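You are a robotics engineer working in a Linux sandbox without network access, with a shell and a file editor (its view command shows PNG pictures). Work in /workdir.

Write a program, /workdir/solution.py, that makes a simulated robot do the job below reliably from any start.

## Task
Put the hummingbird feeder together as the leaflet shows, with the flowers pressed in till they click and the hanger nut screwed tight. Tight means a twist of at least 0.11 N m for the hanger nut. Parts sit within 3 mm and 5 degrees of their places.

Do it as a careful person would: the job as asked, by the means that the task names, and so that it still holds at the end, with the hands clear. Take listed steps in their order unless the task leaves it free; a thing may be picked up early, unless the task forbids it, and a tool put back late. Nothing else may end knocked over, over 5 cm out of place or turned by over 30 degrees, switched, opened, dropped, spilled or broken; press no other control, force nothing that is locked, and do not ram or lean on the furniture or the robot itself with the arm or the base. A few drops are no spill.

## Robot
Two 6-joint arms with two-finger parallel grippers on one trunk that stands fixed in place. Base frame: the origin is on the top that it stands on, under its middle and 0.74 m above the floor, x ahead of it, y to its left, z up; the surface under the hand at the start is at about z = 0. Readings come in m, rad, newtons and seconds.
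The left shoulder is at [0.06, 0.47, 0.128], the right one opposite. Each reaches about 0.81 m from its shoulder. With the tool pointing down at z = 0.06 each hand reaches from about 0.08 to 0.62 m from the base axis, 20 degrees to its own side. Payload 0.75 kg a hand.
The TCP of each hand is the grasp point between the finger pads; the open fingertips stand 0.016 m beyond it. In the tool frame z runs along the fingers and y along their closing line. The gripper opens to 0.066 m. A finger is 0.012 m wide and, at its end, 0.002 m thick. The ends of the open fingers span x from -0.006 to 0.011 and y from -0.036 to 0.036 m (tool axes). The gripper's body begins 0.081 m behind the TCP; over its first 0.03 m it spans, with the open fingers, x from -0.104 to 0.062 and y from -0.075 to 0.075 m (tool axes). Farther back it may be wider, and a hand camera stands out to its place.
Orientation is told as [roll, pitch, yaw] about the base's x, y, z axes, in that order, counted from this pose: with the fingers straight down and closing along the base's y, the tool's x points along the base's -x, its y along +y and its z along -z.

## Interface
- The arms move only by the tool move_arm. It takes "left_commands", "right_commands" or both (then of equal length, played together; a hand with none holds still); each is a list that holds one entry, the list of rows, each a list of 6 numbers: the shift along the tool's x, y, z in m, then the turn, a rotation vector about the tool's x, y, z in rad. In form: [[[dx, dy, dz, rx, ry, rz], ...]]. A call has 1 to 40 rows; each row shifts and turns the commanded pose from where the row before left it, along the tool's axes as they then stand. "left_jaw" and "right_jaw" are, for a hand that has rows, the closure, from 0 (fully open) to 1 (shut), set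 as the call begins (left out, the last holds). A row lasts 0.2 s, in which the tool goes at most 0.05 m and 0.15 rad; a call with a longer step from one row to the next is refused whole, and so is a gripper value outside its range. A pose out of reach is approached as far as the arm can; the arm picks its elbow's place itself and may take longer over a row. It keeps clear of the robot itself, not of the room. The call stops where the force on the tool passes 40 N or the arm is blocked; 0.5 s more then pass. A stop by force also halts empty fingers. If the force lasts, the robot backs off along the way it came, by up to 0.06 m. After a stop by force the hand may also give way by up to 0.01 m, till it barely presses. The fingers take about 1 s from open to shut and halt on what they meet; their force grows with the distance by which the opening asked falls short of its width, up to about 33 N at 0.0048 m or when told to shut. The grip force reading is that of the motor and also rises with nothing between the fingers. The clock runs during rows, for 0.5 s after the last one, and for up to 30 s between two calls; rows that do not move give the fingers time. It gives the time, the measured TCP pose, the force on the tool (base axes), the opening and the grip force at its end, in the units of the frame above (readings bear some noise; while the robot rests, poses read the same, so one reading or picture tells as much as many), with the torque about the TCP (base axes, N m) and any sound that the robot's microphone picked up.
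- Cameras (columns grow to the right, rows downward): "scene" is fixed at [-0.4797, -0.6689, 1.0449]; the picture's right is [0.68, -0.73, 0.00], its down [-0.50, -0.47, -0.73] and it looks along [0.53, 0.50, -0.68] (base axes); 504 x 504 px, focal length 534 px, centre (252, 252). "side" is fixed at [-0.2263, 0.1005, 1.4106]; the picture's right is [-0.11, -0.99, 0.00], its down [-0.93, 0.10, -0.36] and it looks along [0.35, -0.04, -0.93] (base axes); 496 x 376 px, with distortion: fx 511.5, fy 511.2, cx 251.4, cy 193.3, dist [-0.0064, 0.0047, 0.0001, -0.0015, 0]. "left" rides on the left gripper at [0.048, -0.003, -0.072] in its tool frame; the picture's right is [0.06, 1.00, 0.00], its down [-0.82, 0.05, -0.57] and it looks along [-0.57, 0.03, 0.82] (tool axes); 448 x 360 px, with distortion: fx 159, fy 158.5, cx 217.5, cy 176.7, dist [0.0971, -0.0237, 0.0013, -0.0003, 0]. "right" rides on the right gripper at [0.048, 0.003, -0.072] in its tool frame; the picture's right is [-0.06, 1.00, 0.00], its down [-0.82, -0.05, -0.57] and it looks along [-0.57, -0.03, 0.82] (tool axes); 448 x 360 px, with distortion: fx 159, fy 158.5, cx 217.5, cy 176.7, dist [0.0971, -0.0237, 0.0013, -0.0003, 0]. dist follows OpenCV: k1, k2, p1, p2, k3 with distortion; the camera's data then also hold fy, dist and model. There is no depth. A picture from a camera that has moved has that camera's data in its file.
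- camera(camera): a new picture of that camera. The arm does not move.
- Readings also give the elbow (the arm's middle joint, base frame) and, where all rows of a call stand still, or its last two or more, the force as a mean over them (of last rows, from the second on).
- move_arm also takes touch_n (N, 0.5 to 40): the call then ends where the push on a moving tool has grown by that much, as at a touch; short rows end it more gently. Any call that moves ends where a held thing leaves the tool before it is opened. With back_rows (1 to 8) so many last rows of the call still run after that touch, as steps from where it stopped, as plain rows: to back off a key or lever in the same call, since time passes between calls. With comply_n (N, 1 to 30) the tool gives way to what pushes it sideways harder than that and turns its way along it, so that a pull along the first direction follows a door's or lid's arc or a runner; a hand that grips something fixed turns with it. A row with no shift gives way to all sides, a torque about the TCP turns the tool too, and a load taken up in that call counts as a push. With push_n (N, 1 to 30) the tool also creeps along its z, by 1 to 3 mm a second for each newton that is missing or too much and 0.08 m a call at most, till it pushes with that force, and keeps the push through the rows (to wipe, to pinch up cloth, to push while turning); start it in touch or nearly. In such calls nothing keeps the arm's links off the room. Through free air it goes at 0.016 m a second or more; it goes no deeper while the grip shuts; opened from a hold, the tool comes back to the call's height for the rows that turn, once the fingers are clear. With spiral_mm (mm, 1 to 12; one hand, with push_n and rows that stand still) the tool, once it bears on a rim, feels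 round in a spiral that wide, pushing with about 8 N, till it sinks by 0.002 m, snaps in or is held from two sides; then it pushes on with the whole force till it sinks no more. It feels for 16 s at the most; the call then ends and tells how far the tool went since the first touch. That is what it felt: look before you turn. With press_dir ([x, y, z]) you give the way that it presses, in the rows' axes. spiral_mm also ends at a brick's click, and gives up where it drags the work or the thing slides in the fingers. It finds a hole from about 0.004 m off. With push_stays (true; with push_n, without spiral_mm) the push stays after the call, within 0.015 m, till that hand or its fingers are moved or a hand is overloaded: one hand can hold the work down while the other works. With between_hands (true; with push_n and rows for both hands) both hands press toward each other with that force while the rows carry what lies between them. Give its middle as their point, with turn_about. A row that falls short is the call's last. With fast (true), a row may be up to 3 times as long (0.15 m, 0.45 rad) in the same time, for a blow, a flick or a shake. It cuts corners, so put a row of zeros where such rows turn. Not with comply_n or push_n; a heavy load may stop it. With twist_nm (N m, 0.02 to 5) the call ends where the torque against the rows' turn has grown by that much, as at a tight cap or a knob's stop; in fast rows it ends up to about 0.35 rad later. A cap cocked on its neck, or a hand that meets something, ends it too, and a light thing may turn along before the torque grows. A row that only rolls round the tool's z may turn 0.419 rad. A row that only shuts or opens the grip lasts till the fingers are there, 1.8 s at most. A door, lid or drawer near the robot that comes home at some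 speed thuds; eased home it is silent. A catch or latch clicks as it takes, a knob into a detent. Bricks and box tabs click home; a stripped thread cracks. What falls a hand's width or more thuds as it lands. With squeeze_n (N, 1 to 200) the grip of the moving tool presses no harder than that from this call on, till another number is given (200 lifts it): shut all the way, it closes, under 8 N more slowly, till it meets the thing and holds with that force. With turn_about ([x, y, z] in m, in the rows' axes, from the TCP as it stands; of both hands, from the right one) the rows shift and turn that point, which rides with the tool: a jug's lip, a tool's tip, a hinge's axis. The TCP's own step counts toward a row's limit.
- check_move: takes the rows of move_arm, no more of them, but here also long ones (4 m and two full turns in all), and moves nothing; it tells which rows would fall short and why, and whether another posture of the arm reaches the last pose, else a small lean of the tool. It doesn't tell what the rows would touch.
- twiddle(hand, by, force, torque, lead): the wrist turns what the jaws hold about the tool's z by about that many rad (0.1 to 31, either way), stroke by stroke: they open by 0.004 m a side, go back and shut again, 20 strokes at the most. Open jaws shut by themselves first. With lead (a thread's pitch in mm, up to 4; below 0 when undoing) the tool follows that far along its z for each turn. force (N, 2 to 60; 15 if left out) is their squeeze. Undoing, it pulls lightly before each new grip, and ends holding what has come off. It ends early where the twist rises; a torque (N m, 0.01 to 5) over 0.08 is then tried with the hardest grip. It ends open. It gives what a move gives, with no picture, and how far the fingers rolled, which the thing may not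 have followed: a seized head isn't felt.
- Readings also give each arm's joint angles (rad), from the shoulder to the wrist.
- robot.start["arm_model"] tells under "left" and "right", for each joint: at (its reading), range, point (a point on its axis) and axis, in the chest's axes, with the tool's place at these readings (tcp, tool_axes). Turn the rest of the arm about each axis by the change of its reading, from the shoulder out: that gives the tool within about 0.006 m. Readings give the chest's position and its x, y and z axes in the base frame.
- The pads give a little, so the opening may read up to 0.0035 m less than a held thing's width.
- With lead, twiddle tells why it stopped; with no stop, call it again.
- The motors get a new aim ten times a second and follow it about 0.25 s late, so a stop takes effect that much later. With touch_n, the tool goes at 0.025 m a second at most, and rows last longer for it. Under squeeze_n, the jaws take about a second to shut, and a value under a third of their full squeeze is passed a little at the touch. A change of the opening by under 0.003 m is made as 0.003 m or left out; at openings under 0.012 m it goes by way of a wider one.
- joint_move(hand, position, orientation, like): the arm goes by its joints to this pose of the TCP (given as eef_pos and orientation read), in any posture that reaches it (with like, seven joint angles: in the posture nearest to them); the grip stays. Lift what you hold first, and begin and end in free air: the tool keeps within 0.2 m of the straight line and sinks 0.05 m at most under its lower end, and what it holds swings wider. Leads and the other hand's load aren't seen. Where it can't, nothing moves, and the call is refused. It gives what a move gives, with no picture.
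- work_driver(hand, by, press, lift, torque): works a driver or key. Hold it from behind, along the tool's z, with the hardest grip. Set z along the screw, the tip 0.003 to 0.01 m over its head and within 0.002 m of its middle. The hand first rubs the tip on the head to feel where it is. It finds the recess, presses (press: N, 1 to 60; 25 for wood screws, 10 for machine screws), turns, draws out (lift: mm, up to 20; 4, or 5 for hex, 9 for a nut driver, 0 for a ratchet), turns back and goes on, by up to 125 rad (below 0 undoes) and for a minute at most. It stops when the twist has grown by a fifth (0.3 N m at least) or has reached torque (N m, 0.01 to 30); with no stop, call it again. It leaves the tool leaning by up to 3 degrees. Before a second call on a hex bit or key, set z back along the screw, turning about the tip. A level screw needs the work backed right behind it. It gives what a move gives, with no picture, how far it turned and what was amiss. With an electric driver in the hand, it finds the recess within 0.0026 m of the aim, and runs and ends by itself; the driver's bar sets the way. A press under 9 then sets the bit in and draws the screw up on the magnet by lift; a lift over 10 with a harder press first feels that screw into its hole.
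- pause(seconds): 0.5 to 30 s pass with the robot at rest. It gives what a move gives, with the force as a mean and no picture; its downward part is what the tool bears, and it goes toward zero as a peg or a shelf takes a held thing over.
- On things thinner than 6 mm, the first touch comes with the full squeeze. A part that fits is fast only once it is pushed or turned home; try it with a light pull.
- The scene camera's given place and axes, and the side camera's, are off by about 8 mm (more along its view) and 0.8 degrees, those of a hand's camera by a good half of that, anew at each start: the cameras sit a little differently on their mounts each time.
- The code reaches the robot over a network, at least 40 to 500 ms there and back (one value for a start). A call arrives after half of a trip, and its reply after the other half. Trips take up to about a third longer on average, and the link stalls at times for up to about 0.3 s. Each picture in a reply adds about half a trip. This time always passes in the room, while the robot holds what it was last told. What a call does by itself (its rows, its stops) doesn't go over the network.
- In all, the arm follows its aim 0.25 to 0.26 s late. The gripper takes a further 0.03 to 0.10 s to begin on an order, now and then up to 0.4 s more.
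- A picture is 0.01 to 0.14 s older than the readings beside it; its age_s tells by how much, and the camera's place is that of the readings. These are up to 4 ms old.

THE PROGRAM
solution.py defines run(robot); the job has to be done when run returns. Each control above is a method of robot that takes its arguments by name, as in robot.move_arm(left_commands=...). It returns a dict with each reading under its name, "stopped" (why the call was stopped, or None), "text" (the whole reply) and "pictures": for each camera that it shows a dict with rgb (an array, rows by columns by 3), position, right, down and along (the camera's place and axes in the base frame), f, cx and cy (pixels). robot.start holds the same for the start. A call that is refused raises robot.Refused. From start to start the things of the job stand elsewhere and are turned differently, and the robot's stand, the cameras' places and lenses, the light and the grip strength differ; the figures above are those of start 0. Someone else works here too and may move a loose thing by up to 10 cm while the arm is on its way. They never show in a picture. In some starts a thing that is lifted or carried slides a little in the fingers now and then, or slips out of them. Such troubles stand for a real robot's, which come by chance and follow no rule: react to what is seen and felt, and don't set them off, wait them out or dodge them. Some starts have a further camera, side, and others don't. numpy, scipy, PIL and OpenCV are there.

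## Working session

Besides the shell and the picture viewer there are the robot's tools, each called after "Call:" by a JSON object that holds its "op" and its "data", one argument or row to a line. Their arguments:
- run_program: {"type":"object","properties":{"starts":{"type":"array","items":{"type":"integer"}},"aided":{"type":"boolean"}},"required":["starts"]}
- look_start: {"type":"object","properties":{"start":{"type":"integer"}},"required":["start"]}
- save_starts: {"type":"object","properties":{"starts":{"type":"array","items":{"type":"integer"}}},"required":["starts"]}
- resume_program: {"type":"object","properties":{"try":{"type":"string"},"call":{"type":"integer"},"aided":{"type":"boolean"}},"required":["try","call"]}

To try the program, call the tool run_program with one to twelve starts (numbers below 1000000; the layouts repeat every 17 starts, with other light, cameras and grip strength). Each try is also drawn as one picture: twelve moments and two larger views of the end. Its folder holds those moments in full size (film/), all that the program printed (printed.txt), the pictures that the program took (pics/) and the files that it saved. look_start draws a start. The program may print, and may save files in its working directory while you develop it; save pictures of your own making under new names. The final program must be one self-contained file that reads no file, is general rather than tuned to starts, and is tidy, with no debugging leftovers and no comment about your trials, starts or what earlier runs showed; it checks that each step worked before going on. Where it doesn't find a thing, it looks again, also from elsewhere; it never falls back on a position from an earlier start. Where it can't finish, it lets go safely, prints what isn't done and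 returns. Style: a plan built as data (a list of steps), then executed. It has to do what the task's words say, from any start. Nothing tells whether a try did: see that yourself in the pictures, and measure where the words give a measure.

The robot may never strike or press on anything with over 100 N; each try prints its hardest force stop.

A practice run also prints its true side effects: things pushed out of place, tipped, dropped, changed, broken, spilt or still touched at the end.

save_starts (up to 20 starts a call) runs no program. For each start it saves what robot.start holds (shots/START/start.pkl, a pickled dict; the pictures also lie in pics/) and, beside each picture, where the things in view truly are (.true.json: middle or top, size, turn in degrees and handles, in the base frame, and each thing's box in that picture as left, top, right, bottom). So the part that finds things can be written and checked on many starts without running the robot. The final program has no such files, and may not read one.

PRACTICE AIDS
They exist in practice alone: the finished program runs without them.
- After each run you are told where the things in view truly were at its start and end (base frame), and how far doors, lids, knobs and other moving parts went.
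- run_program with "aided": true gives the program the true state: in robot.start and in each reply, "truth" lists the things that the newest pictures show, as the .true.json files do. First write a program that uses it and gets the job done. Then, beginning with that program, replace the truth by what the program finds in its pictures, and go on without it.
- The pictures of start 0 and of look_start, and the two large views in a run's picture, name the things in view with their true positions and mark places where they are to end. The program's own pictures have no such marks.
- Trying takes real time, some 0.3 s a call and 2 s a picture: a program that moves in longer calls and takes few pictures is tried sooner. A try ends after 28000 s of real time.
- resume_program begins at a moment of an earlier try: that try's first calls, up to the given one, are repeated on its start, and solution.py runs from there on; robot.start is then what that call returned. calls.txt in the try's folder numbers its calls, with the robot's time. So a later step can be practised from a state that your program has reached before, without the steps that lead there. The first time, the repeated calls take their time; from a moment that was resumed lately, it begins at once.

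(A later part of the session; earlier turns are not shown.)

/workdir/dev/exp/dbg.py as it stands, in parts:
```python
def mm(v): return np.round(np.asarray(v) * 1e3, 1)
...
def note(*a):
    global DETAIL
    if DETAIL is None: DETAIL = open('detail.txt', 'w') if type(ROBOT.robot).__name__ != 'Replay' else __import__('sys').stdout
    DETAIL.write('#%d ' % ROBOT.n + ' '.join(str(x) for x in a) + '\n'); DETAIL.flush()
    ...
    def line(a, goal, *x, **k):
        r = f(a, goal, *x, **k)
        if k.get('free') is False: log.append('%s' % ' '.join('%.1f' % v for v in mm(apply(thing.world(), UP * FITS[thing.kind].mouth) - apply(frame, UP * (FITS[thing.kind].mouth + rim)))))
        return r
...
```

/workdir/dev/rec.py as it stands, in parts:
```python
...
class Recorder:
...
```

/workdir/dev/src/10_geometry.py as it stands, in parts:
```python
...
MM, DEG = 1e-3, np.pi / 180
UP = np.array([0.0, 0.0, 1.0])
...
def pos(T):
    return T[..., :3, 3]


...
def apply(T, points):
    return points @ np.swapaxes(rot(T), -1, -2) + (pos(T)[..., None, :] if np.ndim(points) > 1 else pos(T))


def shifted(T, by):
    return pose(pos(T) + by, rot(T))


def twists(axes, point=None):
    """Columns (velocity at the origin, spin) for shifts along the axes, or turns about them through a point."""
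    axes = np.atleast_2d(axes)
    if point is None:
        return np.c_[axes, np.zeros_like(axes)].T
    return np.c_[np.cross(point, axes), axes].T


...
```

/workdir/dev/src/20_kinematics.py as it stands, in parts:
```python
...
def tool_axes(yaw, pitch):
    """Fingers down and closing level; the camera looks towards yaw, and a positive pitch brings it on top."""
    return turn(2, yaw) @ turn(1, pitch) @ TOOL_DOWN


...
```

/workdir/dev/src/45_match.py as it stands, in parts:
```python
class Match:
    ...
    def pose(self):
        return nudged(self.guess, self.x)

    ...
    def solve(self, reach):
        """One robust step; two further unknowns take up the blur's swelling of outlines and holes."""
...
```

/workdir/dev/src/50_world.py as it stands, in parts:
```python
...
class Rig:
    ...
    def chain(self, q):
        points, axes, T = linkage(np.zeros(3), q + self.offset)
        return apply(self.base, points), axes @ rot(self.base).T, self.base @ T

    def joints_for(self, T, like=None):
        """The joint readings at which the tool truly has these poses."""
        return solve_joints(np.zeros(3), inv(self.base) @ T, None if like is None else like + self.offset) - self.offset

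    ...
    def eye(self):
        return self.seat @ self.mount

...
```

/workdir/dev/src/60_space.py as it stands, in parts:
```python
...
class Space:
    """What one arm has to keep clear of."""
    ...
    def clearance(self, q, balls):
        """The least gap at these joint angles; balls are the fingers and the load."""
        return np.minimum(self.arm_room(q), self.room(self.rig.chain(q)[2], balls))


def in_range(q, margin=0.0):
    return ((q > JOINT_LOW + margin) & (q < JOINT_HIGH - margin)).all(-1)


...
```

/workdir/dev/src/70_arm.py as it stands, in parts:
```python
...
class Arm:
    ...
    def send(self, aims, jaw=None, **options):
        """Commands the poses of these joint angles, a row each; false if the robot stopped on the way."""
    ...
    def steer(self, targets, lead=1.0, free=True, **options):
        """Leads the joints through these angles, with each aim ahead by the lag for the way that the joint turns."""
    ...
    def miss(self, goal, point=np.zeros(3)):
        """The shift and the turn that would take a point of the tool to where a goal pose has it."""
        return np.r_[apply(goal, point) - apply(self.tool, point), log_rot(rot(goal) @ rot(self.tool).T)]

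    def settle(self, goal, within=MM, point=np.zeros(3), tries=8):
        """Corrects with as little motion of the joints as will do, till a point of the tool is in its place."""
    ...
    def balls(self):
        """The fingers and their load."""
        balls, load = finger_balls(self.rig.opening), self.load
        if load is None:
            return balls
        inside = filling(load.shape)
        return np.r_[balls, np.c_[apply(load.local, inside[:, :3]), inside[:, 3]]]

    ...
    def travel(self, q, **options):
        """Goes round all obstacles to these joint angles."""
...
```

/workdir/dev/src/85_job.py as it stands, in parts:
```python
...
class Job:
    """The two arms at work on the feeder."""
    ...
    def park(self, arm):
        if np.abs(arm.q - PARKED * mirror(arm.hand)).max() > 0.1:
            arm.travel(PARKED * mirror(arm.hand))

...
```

```bash
cd /workdir/dev; cat src/80_grasps.py src/90_plan.py; cat exp/dbg.py exp/full.py; cat build.py
```

```text
# ---------------------------------------------------------------- choosing grasps

SPINS, LEANS = np.arange(30) * 12 * DEG, np.arange(-30, 30) * 6 * DEG
STAND_OFF, LIFT = 0.045, 0.045
ROD_TOP, THREAD = SHAPES['basin'].height, 0.018
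NUT_HOME, PITCH = 0.182, 0.001
EASY = 2.45


@dataclass
class Fit:
    """How a part is gripped and fitted, in m along its axis: the height of the grip, of its seat and of its bore's
    mouth, and how deep it plugs into the part below. Leans are those of the hand from that axis, in degrees."""
    grip: float
    width: float
    seat: float = 0.0
    mouth: float = 0.0
    plug: float = 0.0
    leans: tuple = (-56, 48)


FITS = {
    'basin': Fit(0.187, 0.005),
    'cover': Fit(0.023, 0.056, seat=0.0199, mouth=0.0073, plug=0.0073, leans=(-50, 50)),
    'flower': Fit(0.0215, 0.0255, seat=0.0009, plug=0.012, leans=(-120, 120)),
    'tube': Fit(0.062, 0.05, seat=0.0315, plug=0.015),
    'stopper': Fit(0.012, 0.054, seat=0.1092, plug=0.0075),
    'shade': Fit(0.033, 0.0273, seat=0.119, mouth=0.007, leans=(-50, 50)),
    'moat': Fit(0.012, 0.0435, seat=0.16),
    'nut': Fit(0.01, 0.0277, seat=0.1878, plug=0.007, leans=(-1, 1)),
}


def tilt_of(T):
    return angle_between(axis_of(T), UP)


def squared(thing):
    """A loose part's pose, as upright or upside down as it is meant, or else with its y level."""
    T, tilt = thing.world(), tilt_of(thing.world())
    if np.sin(tilt) > 0.4:
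        return pose(pos(T), turn(2, azimuth(axis_of(T))) @ turn(1, tilt))
    return pose(pos(T), swing(axis_of(T), UP * np.sign(np.cos(tilt))) @ rot(T))


def gripping(kind, frames, covered=0.0):
    """The tool's poses, by frame of the part and by lean from its axis; the fingertips stay off what it lies on,
    and above the height up to which it is covered."""
    R = rot(frames)[:, None] @ tool_axes(0, LEANS)
    tools = pose(apply(frames, UP * FITS[kind].grip)[:, None] - R @ (PAD * [kind != 'nut', 1, 1]), R)
    lowest = apply(tools, FINGER_ENDS)[..., 2].min(-1)
    floor = apply(frames, SHAPES[kind].hull)[..., 2].min(-1) + covered
    return shifted(tools, UP * np.maximum(floor[:, None] + 0.0015 - lowest, 0)[..., None])


def spun(T):
    return T @ pose(R=turn(2, SPINS))


def backed(T, by=STAND_OFF):
    return T @ pose(-UP * by)


def opening_for(kind, play=0.022):
    return min(FITS[kind].width + play, FULL_OPENING)


def rate(space, tools, heights, opening, usable=True):
    """How good tool poses are to come down to from these heights and to back out of: up to 3, or -inf if they won't do."""
    pitch = np.arctan2(tools[..., 2, 0], -tools[..., 2, 2])
    usable = usable & (np.abs(tools[..., 2, 1]) < 0.15) & (pitch > -58 * DEG) & (pitch < 56 * DEG)
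    merit = np.full(usable.shape, -np.inf)
    T = tools[usable]
    path = np.stack([backed(T), T] + [shifted(T, UP * height) for height in heights], 1)
    q = space.rig.joints_for(path)
    reached = in_range(q, 0.03).all(1) & (np.abs(np.diff(q, axis=1)) < 1.2).all((1, 2))
    usable[usable], q, path = reached, q[reached], path[reached]
    if len(q):
        body, fingers = space.arm_room(q).min(1), space.room(path, finger_balls(opening), table=False).min(1)
        ease = ramp(np.minimum(q - JOINT_LOW, JOINT_HIGH - q).min(1), 0, [0.3, 0.3, 0.4, 0.2, 0.5, 0.2]).prod(-1)
        merit[usable] = np.where((body > 0.005) & (fingers > 0.003),
                                 ramp(body, 0, 0.02) ** 0.5 + ramp(fingers, 0, 0.012) ** 0.5 + ease ** 0.5, -np.inf)
    return merit


@dataclass
class Seat:
    """Poses in which a part may be let go, and how far above them it starts to come down."""
    frames: np.ndarray
    rise: float
    final: bool = True

    def rate(self, space, kind, tools, usable=True):
        heights = np.linspace(0, self.rise, 2 + int(self.rise / 0.035))[1:]
        return rate(space, tools, heights, opening_for(kind, 0.012), usable)

    def merits(self, world, rig, thing):
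        """The merits of putting a part here, by the spin and the lean of its grasp; the cover keeps its turn to the basin."""
        low, high = np.array(FITS[thing.kind].leans) * DEG
        merit = self.rate(Space(world, rig, [thing], parked=True), thing.kind, gripping(thing.kind, self.frames),
                          (LEANS > low) & (LEANS < high) | (not self.final))
        period = len(SPINS) // 5 if thing.kind == 'cover' and self.final else 1
        return np.tile(merit.reshape(-1, period, len(LEANS)).max(0), (len(SPINS) // period, 1))


@dataclass
class Shift:
    """A move of the whole feeder, hung from its rod: a shift over the table and a turn."""
    by: np.ndarray
    spin: float
    rise = 0.02

    def motions(self, centre, shares):
        return pose(centre + shares * self.by, turn(2, shares[:, 0] * self.spin)) @ pose(-centre)

    def merits(self, world, rig, basin):
        motions = self.motions(basin.place(), np.linspace(0, 1, 7)[:, None])
        tools = motions[:, None, None] @ gripping('basin', spun(squared(basin)), basin.covered(world))
        smooth = (np.abs(np.diff(rig.joints_for(tools), axis=0)) < 0.9).all((0, -1))
        space = Space(world, rig, basin.with_riders(world), parked=True)
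        room = space.room(motions @ basin.world(), filling(basin.shape), table=False)
        free = room.min() > min(room[0] - 0.002, 0.015)
        return rate(space, tools, [self.rise], opening_for('basin'), smooth & free).min(0)


def pick_merits(world, rig, thing, frame):
    """The tool's poses for taking a part that lies in this frame, by spin and lean, and their merits."""
    tools = gripping(thing.kind, spun(frame), thing.covered(world))
    return tools, rate(Space(world, rig, [thing], parked=True), tools, [LIFT], opening_for(thing.kind))


def best_pick(world, thing, seat):
    """The merit, the hand and the tool's pose that take a part to a seat in one go, if any; near at hand is better."""
    best = (-np.inf, None, None)
    for hand, rig in world.rigs.items():
        tools, picks = pick_merits(world, rig, thing, squared(thing))
        if np.isfinite(picks).any():
            way = np.linalg.norm((rig.joints_for(backed(tools)) - rig.q) * JOINT_LEVERS, axis=-1)
            merit = picks + seat.merits(world, rig, thing) - 0.5 * np.sqrt(way)
            if merit.max() > best[0]:
                best = merit.max(), hand, tools[np.unravel_index(merit.argmax(), merit.shape)]
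    return best


def free_spots(world, thing, count=10):
    """Roomy places on the table, well apart from each other."""
    P = level_grid([0.1, -0.42], [0.52, 0.43], 0.02, 0.012).reshape(-1, 3)
    space = Space(world, world.rigs['left'], [thing], parked=True)
    room = np.minimum.reduce([space.gap(P + thing.shape.radius * side, table=False) for side in COMPASS])
    spots = []
    for k in np.argsort(-np.minimum(room, 0.05) + 0.05 * np.linalg.norm(P - [0.25, 0, 0], axis=1)):
        if room[k] > 0.018 and all(np.linalg.norm(P[k] - spot) > 0.07 for spot in spots):
            spots.append(P[k])
    return spots[:count]


def best_stopover(world, thing, seat):
    """The first of the fewest seats on the table by way of which a part gets turned upright and into the right hand."""
    shape, rigs = thing.shape, world.rigs.values()
    if not any(np.isfinite(pick_merits(world, rig, thing, squared(thing))[1]).any() for rig in rigs):
        raise Setback(f'the {thing.kind} has no room for the fingers')
    ways = [(np.eye(3), np.eye(3))]
    if tilt_of(thing.world()) > 25 * DEG:
        rest = turn(1, 60 * DEG if shape.five else np.pi / 2)
        ways += [(turn(2, spin) @ turn(1, 84 * DEG if shape.five else np.pi / 2), turn(2, spin) @ rest) for spin in SPINS[::5]]
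    stops = [(Seat(spun(shape.resting(spot, put)), LIFT, final=False), shape.resting(spot, rest))
             for spot in free_spots(world, thing) for put, rest in ways]
    picks = np.array([[pick_merits(world, rig, thing, frame)[1].max(0) for rig in rigs] for frame in [squared(thing)] + [s[1] for s in stops]])
    puts = np.array([[end.merits(world, rig, thing).max(0) for rig in rigs] for end in [seat] + [s[0] for s in stops]])
    hop = (picks[:, None] + puts).max((2, 3)) - 8
    onward = hop[1:, 0]
    for _ in range(2):
        onward = np.maximum(onward, (hop[1:, 1:] + onward).max(1, initial=-np.inf))
    total = hop[0, 1:] + onward
    if not np.isfinite(total).any():
        raise Setback(f'no grasp takes the {thing.kind} to its place')
    return stops[total.argmax()][0]


def seat_of(world, kind):
    """Where a part goes on the feeder."""
    if kind == 'flower':
        cover = world['cover'].world()
        holes = [cover @ pose(np.r_[hole * MM, FITS[kind].seat]) for hole in fivefold(48)]
        taken = [pos(flower.world()) for flower in world.all_of(kind) if flower.holder is world['cover']]
        return Seat(np.concatenate([spun(T) for T in holes if all(np.linalg.norm(pos(T) - p) > 0.02 for p in taken)]), 0.027)
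    height = FITS[kind].seat
    return Seat(spun(world['basin'].world() @ pose(UP * height, turn(2, -FIFTH / 4))), ROD_TOP + 0.012 - height)


def rims(kind):
    """The heights over its seat at which a part can catch on its way down: the rod's tip and shoulder, and the last rim."""
    fit = FITS[kind]
    rod = [ROD_TOP - fit.mouth - fit.seat - less for less in (0, THREAD)] if kind not in ('flower', 'tube', 'nut') else []
    return rod + [fit.plug] * (fit.plug > 0)


def seated(thing):
    """Whether a part is down in its seat, by what was felt and seen of it."""
    seat = NUT_HOME if thing.kind == 'nut' else FITS[thing.kind].seat
    return isinstance(thing.holder, Thing) and abs(pos(thing.local)[2] - seat) < 0.0035 and tilt_of(thing.local) < 6 * DEG


def on_rod(world, thing):
    return np.linalg.norm((pos(thing.world()) - pos(world['basin'].world()))[:2]) < 0.012 and thing.kind not in ('basin', 'flower')


def landings(world, thing):
    """The holders and the poses on them in which a part that has slipped may have stayed on the feeder."""
    holder = world['cover' if thing.kind == 'flower' else 'basin']
    if thing is holder or np.linalg.norm((thing.place() - holder.place())[:2]) > 0.1:
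        return []
    seats = inv(holder.world()) @ seat_of(world, thing.kind).frames[::len(SPINS)]
    return [(holder, shifted(seat, UP * height)) for seat in seats for height in [0] + rims(thing.kind)[-2:]]


def spare_seat(world, thing):
    """Places on the table for a part that is held, upright or as it hangs."""
    ways = [np.eye(3), rot(squared(thing))]
    return Seat(np.array([thing.shape.resting(spot, turn(2, spin) @ R) for R in ways for spot in free_spots(world, thing, 5)
                          for spin in SPINS[::2]]), LIFT, final=False)


def view_joints(space, point, far):
    """Free joint angles from which a hand's camera sees a point, at about a distance, over its fingers."""
    rig = space.rig
    R = np.concatenate([tool_axes(SPINS[::2], pitch * DEG) for pitch in (-20, 5, 30)])
    q = rig.joints_for(pose(point - R @ apply(rig.eye(), unit(np.array([0, -0.35, 1])) * far), R))
    q = q[in_range(q, 0.08)]
    return q[space.clearance(q, finger_balls(FULL_OPENING)) > 0.025]


def best_shift(world, thing, enough):
    """A move of the feeder that makes a part's seat easy to reach, unless its merit is enough as it stands."""
    basin, at = world['basin'], world['basin'].local
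    handicap = {rig: 0 if thing.kind == 'nut' else np.clip(2.5 - pick_merits(world, rig, thing, squared(thing))[1].max(), 0, 0.7)
                for rig in world.rigs.values()}

    def ease(shift):
        basin.local = shift.motions(pos(at), np.ones((1, 1)))[0] @ at
        merit = max(seat_of(world, thing.kind).merits(world, rig, thing).max() - less for rig, less in handicap.items())
        basin.local = at
        return merit

    now = ease(Shift(np.zeros(3), 0))
    if now > enough:
        return None
    shifts = [Shift(np.zeros(3), spin * DEG) for spin in (72, -72, 105, -105, 40, -40) if thing.kind == 'flower']
    shifts += [Shift(far * heading(way), 0) for far in (0.025, 0.045, 0.07, 0.1, 0.14) for way in np.arange(2, 11) * 30 * DEG]
    best = max(now + 0.2, 0), None
    for shift in shifts:
        merit = ease(shift)
        if merit > best[0] and best_pick(world, basin, shift)[0] > 3.3:
            best = merit, shift
            if merit > EASY + 0.1 * (thing.kind == 'nut'):
                break
    return best[1]
# ---------------------------------------------------------------- the plan

@dataclass
class Step:
    """Something to do, and a test of whether it is done; with no test, it is done once it has gone through."""
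    name: str
    do: Callable
    done: Callable = None
    tries: int = 6
    needed: bool = True


def stacking(kind, name):
    return Step(name, lambda job: job.stack(kind), lambda job: seated(job.world[kind]))


PLAN = [
    Step('find the parts', Job.look_round, tries=2),
    stacking('cover', 'put the cover on the basin'),
    *[Step(f'press in flower {k} of 5', Job.plant, lambda job, k=k: job.planted() >= k) for k in range(1, 6)],
    stacking('tube', 'put the tube into the collar'),
    stacking('stopper', 'put the stopper into the tube'),
    stacking('shade', 'put the rain shade on'),
    Step('move the feeder within reach from above', Job.make_room, tries=2, needed=False),
    stacking('moat', 'put the ant moat on'),
    Step('screw the hanger nut tight', Job.screw, lambda job: job.world['nut'].done),
    Step('look the feeder over', Job.inspect, tries=2, needed=False),
]


def attempt(action, *arguments):
    """Whether an action goes through without a setback."""
    try:
        action(*arguments)
    except Setback as setback:
        print(f'Setback: {setback}')
        return False
    return True


def carry_out(job, step):
    for _ in range(step.tries):
        through = attempt(step.do, job)
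        if not through:
            any(attempt(job.recover) for _ in range(3))
        if step.done(job) if step.done else through:
            return True
    return False


def run(robot):
    job = Job(robot)
    for k, step in enumerate(PLAN):
        if not carry_out(job, step) and step.needed:
            attempt(job.clear_hands)
            print('Not done:', '; '.join(left.name for left in PLAN[k:] if left.needed))
            return
    astray = [thing.kind for thing in job.world.things if thing.kind != 'basin' and not seated(thing)]
    print(f'Not seen in place: {", ".join(astray)}' if astray else 'The feeder is put together.')
def mm(v): return np.round(np.asarray(v) * 1e3, 1)
DETAIL = None
def note(*a):
    global DETAIL
    if DETAIL is None: DETAIL = open('detail.txt', 'w') if type(ROBOT.robot).__name__ != 'Replay' else __import__('sys').stdout
    DETAIL.write('#%d ' % ROBOT.n + ' '.join(str(x) for x in a) + '\n'); DETAIL.flush()
def tell(t):
    T = t.local
    if T is None: return t.kind + ' unknown'
    return '%s@%s p%s tilt %.1f az %.0f spin %.1f sup %s' % (t.kind, getattr(t.holder, 'kind', getattr(t.holder, 'hand', 'table')), mm(pos(T)), tilt_of(t.world()) / DEG, azimuth(axis_of(t.world())) / DEG,
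        wrap(azimuth(T[:3, 0]), FIFTH) / DEG, t.match and '%.2f/%.2f' % (t.match.support, t.match.view))
def true_of(t):
    c = [o for o in ROBOT.truth or [] if NAME.get(o['name']) == t.kind]
    if not c or not t.known: return ''
    p = apply(t.world(), UP * t.shape.height / 2); o = min(c, key=lambda o: np.linalg.norm(p - o['centre']))
    return 'TRUE %s foot %s tilt %s' % (mm(o['centre']).astype(int).tolist(), o['foot_top_z'][0], o['tilt'])
def wrap_method(cls, name, after):
    f = getattr(cls, name)
    def g(s, *a, **k):
        r = f(s, *a, **k); after(s, r, *a, **k); return r
    setattr(cls, name, g)
def after_look(a, pic):
    R = a.robot
    if R.file: cv2.imwrite('v%04d_%s.jpg' % (R.n, a.hand), draw(a.world, a.rig, pic)[..., ::-1])
    note('look', a.hand, 'w%.1f' % (a.rig.opening * 1e3), ' '.join('%s%.2f' % (t.kind[:2], t.match.support) for t in a.world.things if t.match), 'MISS', ','.join(t.kind[:2] + '?' * (not t.known) for t in a.world.things if t.misses or not t.known), tell(a.load) + ' ' + true_of(a.load) if a.load else '')
wrap_method(Arm, 'look', after_look)
wrap_method(Job, 'approach', lambda j, r, t, seat: note('APPROACH', tell(t), true_of(t), r[0].hand, 'pitch %.0f' % (np.arctan2(r[1][2, 0], -r[1][2, 2]) / DEG), 'final', getattr(r[2], 'final', r[2]), 'q', r[0].q.round(2)))
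wrap_method(Job, 'leave', lambda j, r, arm, t, *a: note('LEFT', tell(t), true_of(t)))
wrap_method(Job, 'put_down', lambda j, r, arm, t, *a: note('PUT', tell(t), true_of(t)))
wrap_method(Job, 'look_round', lambda j, r: note('SURVEY', compare(j.world, ROBOT.start.get('truth') or []), [t.kind for t in j.world.things if not t.sure], {k: mm(pos(f.T)) for k, f in j.world.fixtures.items()}))
PLAN[0].do = Job.look_round
_enter = Job.enter
def enter(J, arm, thing, frame, rim):
    f = Arm.line; log = []
    def line(a, goal, *x, **k):
        r = f(a, goal, *x, **k)
        if k.get('free') is False: log.append('%s' % ' '.join('%.1f' % v for v in mm(apply(thing.world(), UP * FITS[thing.kind].mouth) - apply(frame, UP * (FITS[thing.kind].mouth + rim)))))
        return r
    Arm.line = line
    try: _enter(J, arm, thing, frame, rim)
    finally: Arm.line = f; note('ENTER %s rim %.1f: %d pecks %s' % (thing.kind, rim * 1e3, len(log), ' | '.join(log)))
Job.enter = enter
wrap_method(Arm, 'press', lambda a, r, force, point, about=None: note('  press %s' % force, r, mm(apply(a.tool, point)), 'F', a.reading('force')))
_stroke = Job.stroke
def stroke(J, arm, nut, twists):
    n = len(twists)
    try: return _stroke(J, arm, nut, twists)
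    finally: note('STROKE', ' '.join('%d' % (1e3 * v) for v in twists[n:]), tell(nut), true_of(nut), [o['yaw'] for o in ROBOT.truth or [] if 'basin' in o['name']])
Job.stroke = stroke
_attempt = attempt
def attempt(action, *arguments):
    def act(*a):
        try: action(*a)
        except Setback as e: note('SETBACK', e, [f.name for f in traceback.extract_tb(e.__traceback__)][1:]); print('#%d' % ROBOT.n, end=' '); raise
    return _attempt(act, *arguments)
_carry_out = carry_out
def carry_out(job, step):
    t0, c0 = time.time(), time.process_time(); r = _carry_out(job, step)
    note('STEP', step.name, r, 't', ROBOT.last.get('time'), 'real %.0f cpu %.0f' % (time.time() - t0, time.process_time() - c0))
    if ROBOT.file: open('cp_%02d.bin' % PLAN.index(step), 'wb').write(freeze(job))
    global JOB; JOB = job
    return r
_run = run
def run(robot):
    global ROBOT
    ROBOT = Recorder(robot); _run(ROBOT); after_run()
def after_run(): pass
def resumed(robot):
    global ROBOT
    ROBOT = robot = Recorder(robot); J = thaw(BLOB, robot)
    return robot, J, J.world

import sys, glob, base64
parts=[open(f).read() for f in sorted(glob.glob('/workdir/dev/src/*.py'))]
text=''.join(p.rstrip('\n')+('\n\n' if i==0 else '\n\n\n') for i,p in enumerate(parts)).rstrip('\n')+'\n'
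if len(sys.argv)>1:
    text+='\n\n'+open('/workdir/dev/rec.py').read()+open('/workdir/dev/viz.py').read()
    if len(sys.argv)>2: text+='\nBLOB = base64.b64decode(%r)\n'%base64.b64encode(open(sys.argv[2],'rb').read())
    else: text+='\nBLOB = None\n'
    text+=open('/workdir/dev/exp/dbg.py').read()+open('/workdir/dev/exp/%s.py'%sys.argv[1]).read()
compile(text,'solution.py','exec')
open('/workdir/solution.py','w').write(text); print(len(text.splitlines()),'lines')
```

```bash
cd /workdir/dev; cat rec.py viz.py sn.py mksnaps.py rp.py d.py st.py cp.py; cat t29.py; cat vv.py
```

```text
import pickle, time, traceback, base64, zlib, io
np.set_printoptions(precision=4, suppress=True, linewidth=220)
class Recorder:
    def __init__(s, robot):
        s.robot, s.start, s.Refused, s.n = robot, robot.start, robot.Refused, 0
        s.file = None if type(robot).__name__ == 'Replay' else open('log.pkl', 'wb'); s.log(('start', {}, robot.start)); s.truth = robot.start.get('truth'); s.last = robot.start
    def log(s, item):
        if s.file: pickle.dump(item, s.file); s.file.flush()
    def __getattr__(s, name):
        def call(**kw):
            try: r = getattr(s.robot, name)(**kw)
            except s.Refused as e:
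                print('REFUSED', name, e); s.log((name, kw, str(e))); raise
            s.n += 1; s.log((name, kw, r))
            s.truth = r.get('truth')
            if name != 'camera': s.last = r
            odd = [l for l in r['text'].splitlines() if not l.startswith(('stops so', 'time', 'left_', 'right_', 'chest', 'left joints allow', 'right joints allow'))]
            if name != 'camera' and (odd or r['stopped']): note('  t=%s %s %s %s' % (r.get('time'), name, r['stopped'], odd))
            return r
        return call
class Pk(pickle.Pickler):
    def persistent_id(s, o):
        if isinstance(o, Shape): return next(k for k, v in SHAPES.items() if v is o)
        if isinstance(o, (Match, Picture)): return 'none'
        if isinstance(o, Recorder): return 'robot'
        if isinstance(o, np.ndarray) and o.size > 20000: return 'none'
        if isinstance(o, type) and o.__name__ in ('World','Rig','Thing','Lens','Fixture','Arm','Job','Grasp'): return 'class:' + o.__name__
def freeze(state):
    f = io.BytesIO(); Pk(f).dump(state); return zlib.compress(f.getvalue())
def thaw(blob, robot):
    u = pickle.Unpickler(io.BytesIO(zlib.decompress(blob)))
    u.persistent_load = lambda k: None if k == 'none' else robot if k == 'robot' else globals()[k[6:]] if k.startswith('class:') else SHAPES[k]
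    state = u.load()
    for rig in state.world.rigs.values(): rig.lens.grid = rig.lens.rays(np.dstack(np.meshgrid(*(np.arange(0, n, 4) for n in rig.lens.size))))
    return state
def checkpoint(robot, state, name):
    print('CHECKPOINT', name, 'call', robot.n, 't', robot.last.get('time'))
    if robot.file: open('cp_%s.bin' % name, 'wb').write(freeze(state))
def draw(W,rig,pic,k=2,only=None,box=None):
    im=cv2.resize(pic.rgb.astype(np.uint8),None,fx=k,fy=k,interpolation=cv2.INTER_CUBIC)
    cs,_=cv2.findContours(cv2.resize(pic.blocked.astype(np.uint8),None,fx=k,fy=k,interpolation=0),cv2.RETR_LIST,cv2.CHAIN_APPROX_NONE); cv2.drawContours(im,cs,-1,(90,90,200),1)
    for t in W.known():
        if only and t.kind not in only: continue
        T=inv(rig.camera())@t.world()
        if apply(T,t.shape.middle)[2]<0.01: continue
        m=Match(pic,t.shape,T,np.zeros((6,6)),W.in_front(rig,t))
        if not m.lay_out(): continue
        m.measure(2)
        for v,kd,o,c in zip(m.uv,m.kind,m.offset,m.clear):
            ok=c>.25 and abs(o)<1
            cv2.circle(im,(int(((v[0]+.5)*k-.5)*16),int(((v[1]+.5)*k-.5)*16)),14,((0,255,0) if kd<=1 else (0,255,255)) if ok else (255,0,255) if kd<=1 else (128,128,128),-1,cv2.LINE_AA,4)
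        u=m.uv.min(0)*k; cv2.putText(im,'%s %.2f%s'%(t.kind,m.support,'' if t.match else ' X'),(int(u[0]),int(u[1])-3),0,.4,(255,255,255),1,cv2.LINE_AA)
    return im
NAME={'feeder basin':'basin','feeder cover':'cover','nectar tube':'tube','tube stopper':'stopper','rain shade':'shade','ant moat':'moat','feeding flower':'flower','hanger nut':'nut'}
def compare(W,tr):
    out=[]
    for t in W.known():
        c=[o for o in tr if NAME.get(o['name'])==t.kind]
        if not c: continue
        p=apply(t.world(),UP*t.shape.height/2); o=min(c,key=lambda o:np.linalg.norm(p-o['centre']))
        out.append('%s%s %s tilt %.0f/%d n%d%s'%(t.kind,'' if t.holder is None else '*',np.round((p-o['centre'])*1e3,1),angle_between(axis_of(t.world()),UP)/DEG,o['tilt'],t.sightings,' MISS' if t.misses else ''))
    return '; '.join(out)
"""Perception test bed: worlds as they stood before each look of a run, under the present source."""
import glob,pickle,functools
from replay import read_log
G={'__name__':'sol'}
exec(compile(''.join(open(f).read()+'\n' for f in sorted(glob.glob('/workdir/dev/src/*.py')))+open('/workdir/dev/rec.py').read()+open('/workdir/dev/viz.py').read()+open('/workdir/dev/exp/dbg.py').read().split('def wrap_method')[0],'sol','exec'),G)
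globals().update({k:v for k,v in G.items() if not k.startswith('__')})
@functools.lru_cache(1)
def run_data(run):
    L=[x for x in read_log(run) if not isinstance(x[2],str)]
    S={}
    with open('/workdir/runs/%s/snaps.pkl'%run,'rb') as f:
        while True:
            try: S.update(pickle.load(f))
            except EOFError: break
    return L,S
def upgrade(W):
    for t in W.things:
        for k,v in Thing(t.kind,0).__dict__.items(): t.__dict__.setdefault(k,v)
    for r in W.rigs.values():
        for k,v in (('shunned',[]),): r.__dict__.setdefault(k,list(v))
    return W
def snap(run,n):
    L,S=run_data(run); hand,blob=S[n]; W=upgrade(thaw(blob,None).world)
    return W,W.rigs[hand],L[n][2]['pictures'][hand],L[n][2].get('truth') or []
def calls(run): return sorted(run_data(run)[1])
def truth_at(run,n): return run_data(run)[0][n][2].get('truth') or []
def runs(pat='0*'): return sorted(p.split('/')[3] for p in glob.glob('/workdir/runs/%s/snaps.pkl'%pat))
def sheet(ims,cols,path='/tmp/a.png'):
    ims=list(ims); ims+=[np.zeros_like(ims[0])]*(-len(ims)%cols)
    cv2.imwrite(path,np.vstack([np.hstack(ims[k:k+cols]) for k in range(0,len(ims),cols)])[...,::-1])
def crop(im,uv,r,k,text=''):
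    x,y=np.int32(np.array(uv)*k); im=np.pad(im,((r,r),(r,r),(0,0)))[max(y,0):max(y,0)+2*r,max(x,0):max(x,0)+2*r].copy()
    im=np.pad(im,((0,2*r-im.shape[0]),(0,2*r-im.shape[1]),(0,0)))
    cv2.putText(im,text,(2,12),0,.42,(255,255,255),1,cv2.LINE_AA); return im
from rp import *
import pickle,sys,io,contextlib,types
for run in sys.argv[1:]:
    S={}
    def patch(G):
        A=G['Arm']; snap=A.snap
        def s(a):
            d=snap(a); S[a.robot.n]=(a.hand,G['freeze'](types.SimpleNamespace(world=a.world))); return d
        A.snap=s
    with contextlib.redirect_stdout(io.StringIO()): replay(run,107 if run=='026_start2' else 330 if run in('027_start6',) else None,patch)
    pickle.dump(S,open('/workdir/runs/%s/snaps.pkl'%run,'wb')); print(run,len(S),flush=True)
"""rp.py RUN: helper: replays a run's own program offline with hooks; use replay(run, n, patch=fn(G))."""
import sys, os, io, contextlib
from replay import *
def replay(run, n=None, patch=None, quiet=True, src=None):
    src=src or open('/workdir/runs/%s/solution.py'%run).read()
    G={'__name__':'sol'}; exec(compile(src,'sol','exec'),G)
    if quiet: G['print']=lambda *a,**k: None
    if patch: patch(G)
    R=Replay(run)
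    if n: R.L=R.L[:n+1]
    try: G['run'](R)
    except BaseException as e:
        tb=e.__traceback__; J=None
        while tb:
            for v in tb.tb_frame.f_locals.values():
                if type(v).__name__=='Job': J=v
            tb=tb.tb_next
        print('stopped:',repr(e),R.i)
        if not isinstance(e,SystemExit):
            import traceback; traceback.print_exc()
        return G,J,R
    return G,None,R
"""d.py RUN a b [width]: detail lines between calls a and b, without the dull ones."""
import sys,re
run,a,b=sys.argv[1],int(sys.argv[2]),int(sys.argv[3]); w=int(sys.argv[4]) if len(sys.argv)>4 else 200
pat=sys.argv[5] if len(sys.argv)>5 else ''
for l in open('/workdir/runs/%s/detail.txt'%run):
    m=re.match(r'#(\d+)',l)
    if not m or not a<=int(m.group(1))<=b: continue
    l=re.sub(r",? ?'stops so far[^']*'",'',l.rstrip()).replace('(the readings are from after the stop); the commanded pose is now the measured one','')
    if l.endswith('None []') or not re.search(pat,l): continue
    print(l[:w])
"""st.py PREFIX kind: one line per insertion."""
import sys,re,glob
kind=sys.argv[2]; out=[]
for f in sorted(glob.glob('/workdir/runs/%s*/detail.txt'%sys.argv[1])):
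    looks=[]; ap=None
    for l in open(f):
        if ' look ' in l: looks.append(l)
        if 'APPROACH' in l: ap=l
        if 'ENTER '+kind in l and ap:
            sup=lambda s,k:(re.search(k+r'(\d\.\d+)',s) or [0,'----'])[1]
            pe=l.split('pecks')[1].split('|')
            out.append((int(re.search(r'pitch (-?\d+)',ap)[1]),'%s %s %s ba %s %s co %s %s n=%d first %s'%(f.split('/')[3][:11],l.split()[0],l.split()[4],sup(looks[-2],'ba'),sup(looks[-1],'ba'),sup(looks[-2],'co'),sup(looks[-1],'co'),len(pe),pe[0].strip())))
n=int(sys.argv[3]) if len(sys.argv)>3 else 0
import numpy as np
print('pitches',sorted(p for p,s in out))
for p,s in sorted(out):
    if int(re.search(r'n=(\d+)',s)[1])>n or (kind=='flower' and '---- ----' in s): print(p,s)
"""cp.py: load(path) -> (G, J): a frozen state under the present source."""
import sys, glob
def load(path):
    parts=''.join(open(f).read()+'\n' for f in sorted(glob.glob('/workdir/dev/src/*.py')))
    G={'__name__':'sol'}; exec(compile(parts+open('/workdir/dev/rec.py').read()+open('/workdir/dev/viz.py').read()+open('/workdir/dev/exp/dbg.py').read().split('def wrap_method')[0],'sol','exec'),G)
    return G,G['thaw'](open(path,'rb').read(),None)
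from sn import *
ims=[]; import sys
tot=[0,0,0]
for run in runs():
    for n in calls(run):
        lying=[o for o in truth_at(run,n) if 'flower' in o['name'] and 'rack' not in o['name'] and 30<o['tilt']<150 and o['centre'][2]<0.045]
        if not lying: continue
        W,rig,data,tr=snap(run,n); pic=W.observe(rig,data)
        for o in lying:
            t=min((t for t in W.all_of('flower') if t.known),key=lambda t:np.linalg.norm(t.place()-o['centre']))
            C=apply(inv(rig.camera()),t.place()); far=np.linalg.norm(C)
            if np.linalg.norm(t.place()-o['centre'])>0.03 or far>0.3 or t.holder in W.rigs.values() or not pic.free(rig.lens.project(C)[None])[0]: continue
            floor=0.0325*(o['centre'][2]>0.03)
            m=W.identify(rig,pic,t.shape,t.place(),floor,W.in_front(rig,t)); T=rig.camera()@m.pose
            ok=abs(tilt_of(T)/DEG-o['tilt'])<12; tot[0 if m.merit<0.55 else 1 if ok else 2]+=1
            s='%s#%d %d/%d m%.2f'%(run[4:].replace('start',''),n,tilt_of(T)/DEG,o['tilt'],m.merit)
            if far<0.2 or not ok:
                t.local=inv(t.frame())@T; ims.append(crop(draw(W,rig,pic,4,['flower']),rig.lens.project(C),100,4,s))
print('none/right/wrong',tot,len(ims)); sheet(ims[:48],8)
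"""vv.py RUN n,n,n [x0,y0,x1,y1 (half-size px)] [zoom] [cols]: overlay crops into /tmp/a.png"""
import sys, glob, cv2, numpy as np
from common import grid
run=glob.glob('/workdir/runs/%s*'%sys.argv[1])[0]; box=eval(sys.argv[3]) if len(sys.argv)>3 else (0,0,448,260); k=float(sys.argv[4]) if len(sys.argv)>4 else 1
ims=[]
for n in sys.argv[2].split(','):
    a=cv2.imread(glob.glob(run+'/v%04d_*.jpg'%int(n))[0])[2*box[1]:2*box[3],2*box[0]:2*box[2]]
    a=cv2.resize(a,None,fx=k,fy=k,interpolation=cv2.INTER_CUBIC if k>1 else cv2.INTER_AREA); cv2.putText(a,n,(3,16),0,.6,(255,255,255),2); ims.append(a)
cv2.imwrite('/tmp/a.png',grid(ims,int(sys.argv[5]) if len(sys.argv)>5 else 2))
```

View /workdir/start0/pics/000_scene.png

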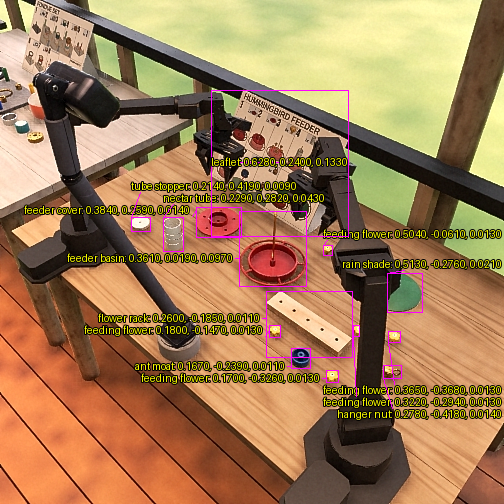

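```bash
cd /workdir/dev; grep -h "ENTER" ../runs/02[67]*/detail.txt | awk '{print $3,$5,$6}' | sort | uniq -c | awk '{printf "%s %s %s x%s; ", $2,$3,$4,$1}'; echo; echo; grep "ENTER nut" ../runs/02[67]*/detail.txt | cut -c9-330; echo; grep "ENTER flower" ../runs/02[67]*/detail.txt | grep -v ": 2 pecks" | cut -c9-330
```

```text
cover 149.6: 2 x7; cover 149.6: 3 x5; cover 149.6: 4 x1; cover 149.6: 6 x1; cover 149.6: 8 x2; cover 167.6: 2 x16; cover 7.3: 2 x16; flower 12.0: 10 x1; flower 12.0: 12 x1; flower 12.0: 13 x1; flower 12.0: 15 x1; flower 12.0: 2 x59; flower 12.0: 3 x8; flower 12.0: 4 x1; flower 12.0: 6 x1; flower 12.0: 7 x1; flower 12.0: 8 x1; moat 16.8: 2 x11; moat 16.8: 3 x1; moat 34.8: 2 x12; nut 7.0: 16 x1; nut 7.0: 17 x1; nut 7.0: 18 x1; nut 7.0: 2 x9; nut 7.0: 3 x1; shade 50.8: 2 x12; shade 68.8: 2 x12; stopper 67.6: 2 x12; stopper 7.5: 2 x11; stopper 7.5: 4 x1; stopper 85.6: 2 x12; tube 15.0: 16 x1; tube 15.0: 2 x10; tube 15.0: 5 x2; 

026_start0/detail.txt:#543 ENTER nut rim 7.0: 2 pecks -0.2 0.1 -4.8 | -0.7 -1.6 -5.3
026_start3/detail.txt:#558 ENTER nut rim 7.0: 3 pecks -1.6 1.1 1.0 | -0.5 1.0 -5.1 | 0.4 -0.3 -5.4
026_start4/detail.txt:#452 ENTER nut rim 7.0: 2 pecks 0.0 0.0 -4.9 | 0.2 -0.3 -5.1
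027_start1/detail.txt:#753 ENTER nut rim 7.0: 17 pecks 1.6 0.1 -3.0 | 0.5 1.3 3.9 | -1.7 -0.8 -3.0 | -1.7 -0.7 -3.2 | -0.4 0.7 -2.6 | -1.5 -0.7 -3.1 | 0.1 -1.7 -2.7 | -0.5 0.6 -2.4 | 1.0 -0.9 3.6 | 1.7 1.8 3.6 | -1.2 1.6 3.5 | 1.9 -1.6 3.6 | 1.3 2.6 3.5 | -1.9 1.7 3.5 | 3.5 0.6 3.5 | -0.5 3.6 3.4 | 0.2 -0.1 3.5
027_start1/detail.txt:#866 ENTER nut rim 7.0: 16 pecks 1.4 1.2 3.3 | 0.3 2.1 3.2 | 0.7 0.3 3.1 | 2.1 0.7 3.3 | 0.5 0.3 3.0 | 2.4 0.1 3.0 | 0.3 1.2 3.2 | 0.3 -0.9 3.0 | 2.9 1.8 3.1 | -1.8 0.8 3.1 | 0.9 -1.0 2.8 | 2.3 2.8 2.9 | -1.4 0.8 3.0 | 4.2 0.0 3.0 | -0.5 3.4 2.8 | 0.8 -1.2 2.9
027_start1/detail.txt:#974 ENTER nut rim 7.0: 18 pecks 1.7 1.1 2.9 | 1.1 0.7 3.1 | 1.2 0.3 3.1 | 2.4 1.8 2.9 | 1.2 -0.5 3.1 | 2.4 0.2 3.0 | 0.6 3.3 3.0 | -0.7 -1.1 -1.3 | -0.9 -1.1 -3.8 | 2.0 1.3 -3.9 | 2.1 1.7 -3.9 | -0.4 -0.1 -3.5 | 0.7 -2.4 -3.9 | 1.5 0.3 -3.7 | -2.1 0.7 -3.9 | 1.4 -0.4 -3.7 | 0.8 1.3 -4.3 | 0.3 -4.1 
027_start10/detail.txt:#523 ENTER nut rim 7.0: 2 pecks 1.1 0.9 -5.8 | 1.0 0.5 -6.1
027_start11/detail.txt:#606 ENTER nut rim 7.0: 2 pecks 1.3 -0.1 -6.1 | 1.8 -0.1 -6.4
027_start13/detail.txt:#511 ENTER nut rim 7.0: 2 pecks 0.6 0.0 -5.1 | 1.0 0.2 -5.1
027_start14/detail.txt:#545 ENTER nut rim 7.0: 2 pecks -0.0 -1.0 -5.4 | 0.5 -0.9 -5.7
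027_start15/detail.txt:#606 ENTER nut rim 7.0: 2 pecks 0.3 0.3 -4.7 | 1.1 -0.1 -5.6
027_start7/detail.txt:#564 ENTER nut rim 7.0: 2 pecks -0.4 0.5 -5.7 | -0.2 0.3 -6.0
027_start8/detail.txt:#648 ENTER nut rim 7.0: 2 pecks 0.4 1.5 -5.0 | 0.5 0.8 -5.6

027_start1/detail.txt:#223 ENTER flower rim 12.0: 12 pecks 2.1 -0.5 -1.9 | -0.2 -0.2 -4.5 | -0.0 -1.0 -8.1 | 0.1 -2.3 -1.8 | 0.7 -0.8 -1.9 | 0.0 -0.6 -1.7 | 2.7 -2.6 -1.8 | -0.2 -1.5 -1.8 | -1.0 -3.0 -1.9 | 1.5 -1.3 -1.8 | -0.6 1.1 -8.0 | -1.2 0.6 -11.1
027_start1/detail.txt:#355 ENTER flower rim 12.0: 7 pecks 2.0 1.7 -0.2 | 0.7 1.8 -0.1 | 0.9 1.1 -0.3 | 0.2 1.9 -0.4 | -0.4 -0.4 -0.4 | 1.0 0.7 -6.5 | 1.7 0.7 -9.6
027_start10/detail.txt:#190 ENTER flower rim 12.0: 3 pecks -0.9 -2.0 -0.4 | -0.1 0.2 -6.7 | -0.3 0.1 -9.9
027_start11/detail.txt:#246 ENTER flower rim 12.0: 4 pecks 0.6 0.8 -2.2 | -0.1 2.9 -1.9 | 0.5 0.0 -6.6 | 0.8 -0.7 -11.7
027_start12/detail.txt:#225 ENTER flower rim 12.0: 13 pecks 1.6 1.8 0.4 | -1.0 2.3 0.7 | 0.7 0.3 -0.6 | 1.3 1.6 0.5 | 1.2 1.6 0.4 | 1.5 1.5 0.5 | -0.0 2.7 0.5 | 0.6 -1.2 -2.6 | 1.1 -0.6 -6.3 | 3.2 1.2 -1.3 | 0.7 2.2 0.3 | 0.8 -2.2 -5.4 | 1.2 -1.9 -9.5
027_start12/detail.txt:#280 ENTER flower rim 12.0: 3 pecks 2.6 1.2 0.2 | -1.1 0.8 -5.0 | 0.6 2.0 -7.7
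027_start14/detail.txt:#165 ENTER flower rim 12.0: 3 pecks 2.2 1.3 0.2 | 0.3 0.4 -6.4 | 0.5 0.6 -9.3
027_start14/detail.txt:#202 ENTER flower rim 12.0: 3 pecks 1.6 -2.3 0.5 | -0.7 -0.3 -7.3 | 0.2 -1.1 -9.1
027_start14/detail.txt:#253 ENTER flower rim 12.0: 3 pecks 0.7 1.4 -0.8 | -0.1 -0.8 -7.6 | -0.1 -0.0 -10.2
027_start15/detail.txt:#259 ENTER flower rim 12.0: 6 pecks -0.5 2.5 -0.3 | 0.6 3.1 -0.3 | 2.4 2.0 -0.2 | -0.9 1.8 -0.7 | -1.6 0.2 -5.7 | -1.5 -0.5 -9.9
027_start7/detail.txt:#214 ENTER flower rim 12.0: 8 pecks 2.1 1.5 -0.6 | 0.9 0.8 -0.5 | 2.8 2.0 -0.4 | 2.8 2.9 -0.4 | 0.7 0.3 -0.5 | 3.2 -1.0 -0.3 | -0.5 0.2 -7.2 | 0.8 1.4 -9.8
027_start8/detail.txt:#241 ENTER flower rim 12.0: 3 pecks 1.6 2.3 -0.1 | 0.2 0.5 -9.0 | 0.6 0.9 -9.5
027_start8/detail.txt:#411 ENTER flower rim 12.0: 3 pecks 1.1 -0.4 -1.2 | -1.0 0.0 -7.5 | -2.1 0.5 -11.9
027_start9/detail.txt:#180 ENTER flower rim 12.0: 10 pecks -0.3 -1.4 -1.9 | 1.3 -1.7 -2.1 | 1.7 -2.2 -2.1 | 1.4 -0.9 -2.0 | 0.5 -1.6 -2.0 | 3.0 -2.4 -2.0 | 0.5 0.1 -1.9 | 0.6 -3.8 -1.8 | 1.5 0.3 -8.8 | 1.6 -0.5 -12.8
027_start9/detail.txt:#293 ENTER flower rim 12.0: 15 pecks 1.8 -2.5 -0.8 | 0.9 -2.3 -0.7 | 3.2 -3.0 -1.0 | 3.9 -0.5 -1.2 | 1.7 -1.6 -1.1 | 4.1 -1.7 -2.0 | 1.6 -0.9 -1.4 | 0.9 -2.3 -1.9 | 5.2 -0.2 -3.3 | 1.2 -0.5 -4.0 | 3.2 -2.5 -6.0 | 5.0 1.7 -7.7 | 0.8 -2.1 -9.8 | 4.1 -1.4 -12.6 | 4.7 -2.4 -12.6
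027_start9/detail.txt:#332 ENTER flower rim 12.0: 3 pecks 1.0 0.9 -0.1 | -2.4 0.9 -6.4 | -2.6 1.1 -8.8
```

```bash
cd /workdir/dev; for k in cover tube stopper shade moat; do grep "ENTER $k" ../runs/02[67]*/detail.txt | grep -v ": 2 pecks" | sed 's/.detail.txt//' | cut -c9-300; done
```

```text
026_start2:#90 ENTER cover rim 149.6: 3 pecks 0.7 -1.3 0.4 | -1.5 -0.4 -6.6 | -0.7 -0.4 -11.7
026_start3:#117 ENTER cover rim 149.6: 8 pecks 1.1 -0.7 0.1 | 1.8 -1.8 0.7 | 1.7 -1.9 0.8 | 2.4 -1.5 0.9 | -0.5 -1.2 0.1 | 2.6 -2.5 0.9 | 0.9 1.3 -5.4 | 0.9 1.3 -9.6
027_start11:#91 ENTER cover rim 149.6: 3 pecks 0.4 -2.1 1.3 | -1.3 0.4 -6.2 | -1.6 0.6 -10.1
027_start13:#107 ENTER cover rim 149.6: 6 pecks -0.5 -0.4 0.3 | 1.0 -0.5 0.5 | 3.5 -2.9 1.7 | 0.9 -0.7 0.4 | -2.1 -0.3 -9.4 | -0.8 0.7 -10.3
027_start14:#90 ENTER cover rim 149.6: 4 pecks 0.9 -2.4 0.5 | 0.7 -1.0 0.0 | 0.1 -1.2 -6.6 | -0.4 -0.9 -12.3
027_start5:#89 ENTER cover rim 149.6: 3 pecks 1.1 -2.5 0.6 | -0.5 -0.0 -3.4 | 0.4 0.4 -8.1
027_start6:#90 ENTER cover rim 149.6: 3 pecks 0.2 -2.3 4.4 | 0.9 1.3 -3.8 | -1.5 0.6 -10.2
027_start8:#123 ENTER cover rim 149.6: 3 pecks 0.7 -0.3 -0.1 | 0.3 0.2 -6.2 | -0.3 -0.4 -11.7
027_start9:#114 ENTER cover rim 149.6: 8 pecks 0.6 -1.2 1.2 | 1.0 -0.1 1.0 | 0.1 -1.2 1.0 | 0.8 0.1 1.0 | -1.5 -1.5 0.9 | 1.1 -2.7 1.8 | 0.2 1.5 -5.9 | -0.9 1.1 -12.1
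026_start0:#350 ENTER tube rim 15.0: 5 pecks 1.8 -1.3 -2.2 | -0.2 -0.7 -6.6 | 1.8 -1.7 -7.4 | 0.4 -2.1 -9.3 | 1.0 -2.5 -13.0
026_start3:#371 ENTER tube rim 15.0: 5 pecks 2.3 -2.2 -0.5 | 2.4 -2.8 -0.2 | 2.2 -2.1 -0.8 | 1.2 -0.7 -7.8 | 0.9 0.2 -12.0
027_start1:#458 ENTER tube rim 15.0: 16 pecks 2.4 -0.4 -0.1 | 2.3 0.0 -1.3 | 4.0 -0.5 -2.0 | 4.5 1.1 -1.4 | 2.6 -0.5 -1.5 | 6.5 -2.2 -4.5 | 5.3 -0.2 -2.7 | 6.2 -3.3 -3.4 | 7.2 -1.6 -3.6 | 1.6 0.6 -3.1 | 4.5 -1.7 -4.5 | 4.0 -0.0 -4.3 | 2.0 -1.0 -4.4 | 3.7 2.2 -3.9 | 2.4 2.4 -3.7 | 1.4 0.7 -4.
027_start7:#405 ENTER stopper rim 7.5: 4 pecks 0.8 -0.6 -2.0 | 0.7 -1.0 -2.3 | 0.8 -1.0 -7.1 | 1.0 -2.1 -7.0
026_start0:#484 ENTER moat rim 16.8: 3 pecks -0.5 -0.4 -1.5 | -0.3 0.8 -10.3 | -1.8 0.6 -13.5
```

```bash
cd /workdir/dev; ls exp; cat > exp/creep.py <<'EOF'
def step_to(arm, goal, point, mode):
    weights = np.array([1, 1, 0.6, 0.04, 0.04, 0.02])
    off = arm.miss(goal, point) * weights
    points, axes, T = arm.rig.chain(arm.q)
    J = twists(axes, points - apply(T, point)) * weights[:, None]
    dq = np.linalg.solve(J.T @ J + 1e-4 * np.eye(6), J.T @ off)
    if mode == 'abs': return arm.steer((arm.q + dq)[None], lead=0.9)
    lag = arm.aim - arm.q
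    way = np.sign(dq) * (np.abs(dq) > 0.0008)
    usual = arm.sag + way * arm.slack * 0.9
    same = way * (lag - arm.sag) > 0.6 * arm.slack
    aim = arm.q + dq + np.where((way == 0) | same, lag, usual)
    arm.send(np.linspace(arm.aim, aim, 2)[1:])
def run(robot):
    global ROBOT
    ROBOT = robot = Recorder(robot)
    J = Job(robot); rng = np.random.default_rng(int(abs(robot.start['left_eef_pos'][0]) * 1e4))
    for arm in J.arms.values(): arm.line(shifted(arm.tool, np.array([-0.03, 0, max(0.28 - pos(arm.tool)[2], 0.01)])), 0.03)
    for arm in J.arms.values(): J.park(arm)
    arm = J.arms['right']; point = np.array([0, 0, 0.03]); res = {m: [] for m in ('old', 'abs', 'rel')}
    n = 0
    while n < 7:
        T = pose([rng.uniform(0.25, 0.38), rng.uniform(-0.25, -0.05), 0.27], tool_axes(rng.uniform(-1.5, 3), rng.uniform(-20, 45) * DEG))
        q = arm.rig.joints_for(shifted(T, UP * 0.03))
        if not in_range(q, 0.15) or Space(J.world, arm.rig).clearance(q, arm.balls()) < 0.03 or np.abs(q - arm.q).max() > 2.5: continue
        n += 1; arm.travel(q)
        for mode in rng.permutation(list(res)):
            arm.line(shifted(T, UP * 0.025)); tr = []
            if mode == 'old':
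                arm.line(shifted(T, UP * 0.0025), 0.006); arm.settle(shifted(T, UP * 0.0025), 0.7 * MM, point, tries=3); tr.append(-arm.miss(T, point)[:3])
                arm.line(shifted(T, -UP * 0.003), 0.003, free=False); tr.append(-arm.miss(T, point)[:3])
                res[mode].append(np.linalg.norm(tr[-1][:2]))
            else:
                arm.line(shifted(T, UP * 0.006), 0.006); tr.append(-arm.miss(T, point)[:3])
                for k in range(5):
                    step_to(arm, shifted(T, UP * (tr[-1][2] - 0.002)), point, mode); tr.append(-arm.miss(T, point)[:3])
                res[mode] += [np.linalg.norm(t[:2]) for t in tr[2:]]
            note(mode, ' | '.join(' '.join('%.1f' % v for v in mm(t)) for t in tr))
    for m, v in res.items(): print(m, mm(np.percentile(v, [50, 80, 95, 100])))
EOF
python3 build.py creep
```

```text
dbg.py
e1.py
e2.py
e3.py
e4.py
e5.py
e6.py
e7.py
e8.py
e9.py
full.py
strip.py
2337 lines
```

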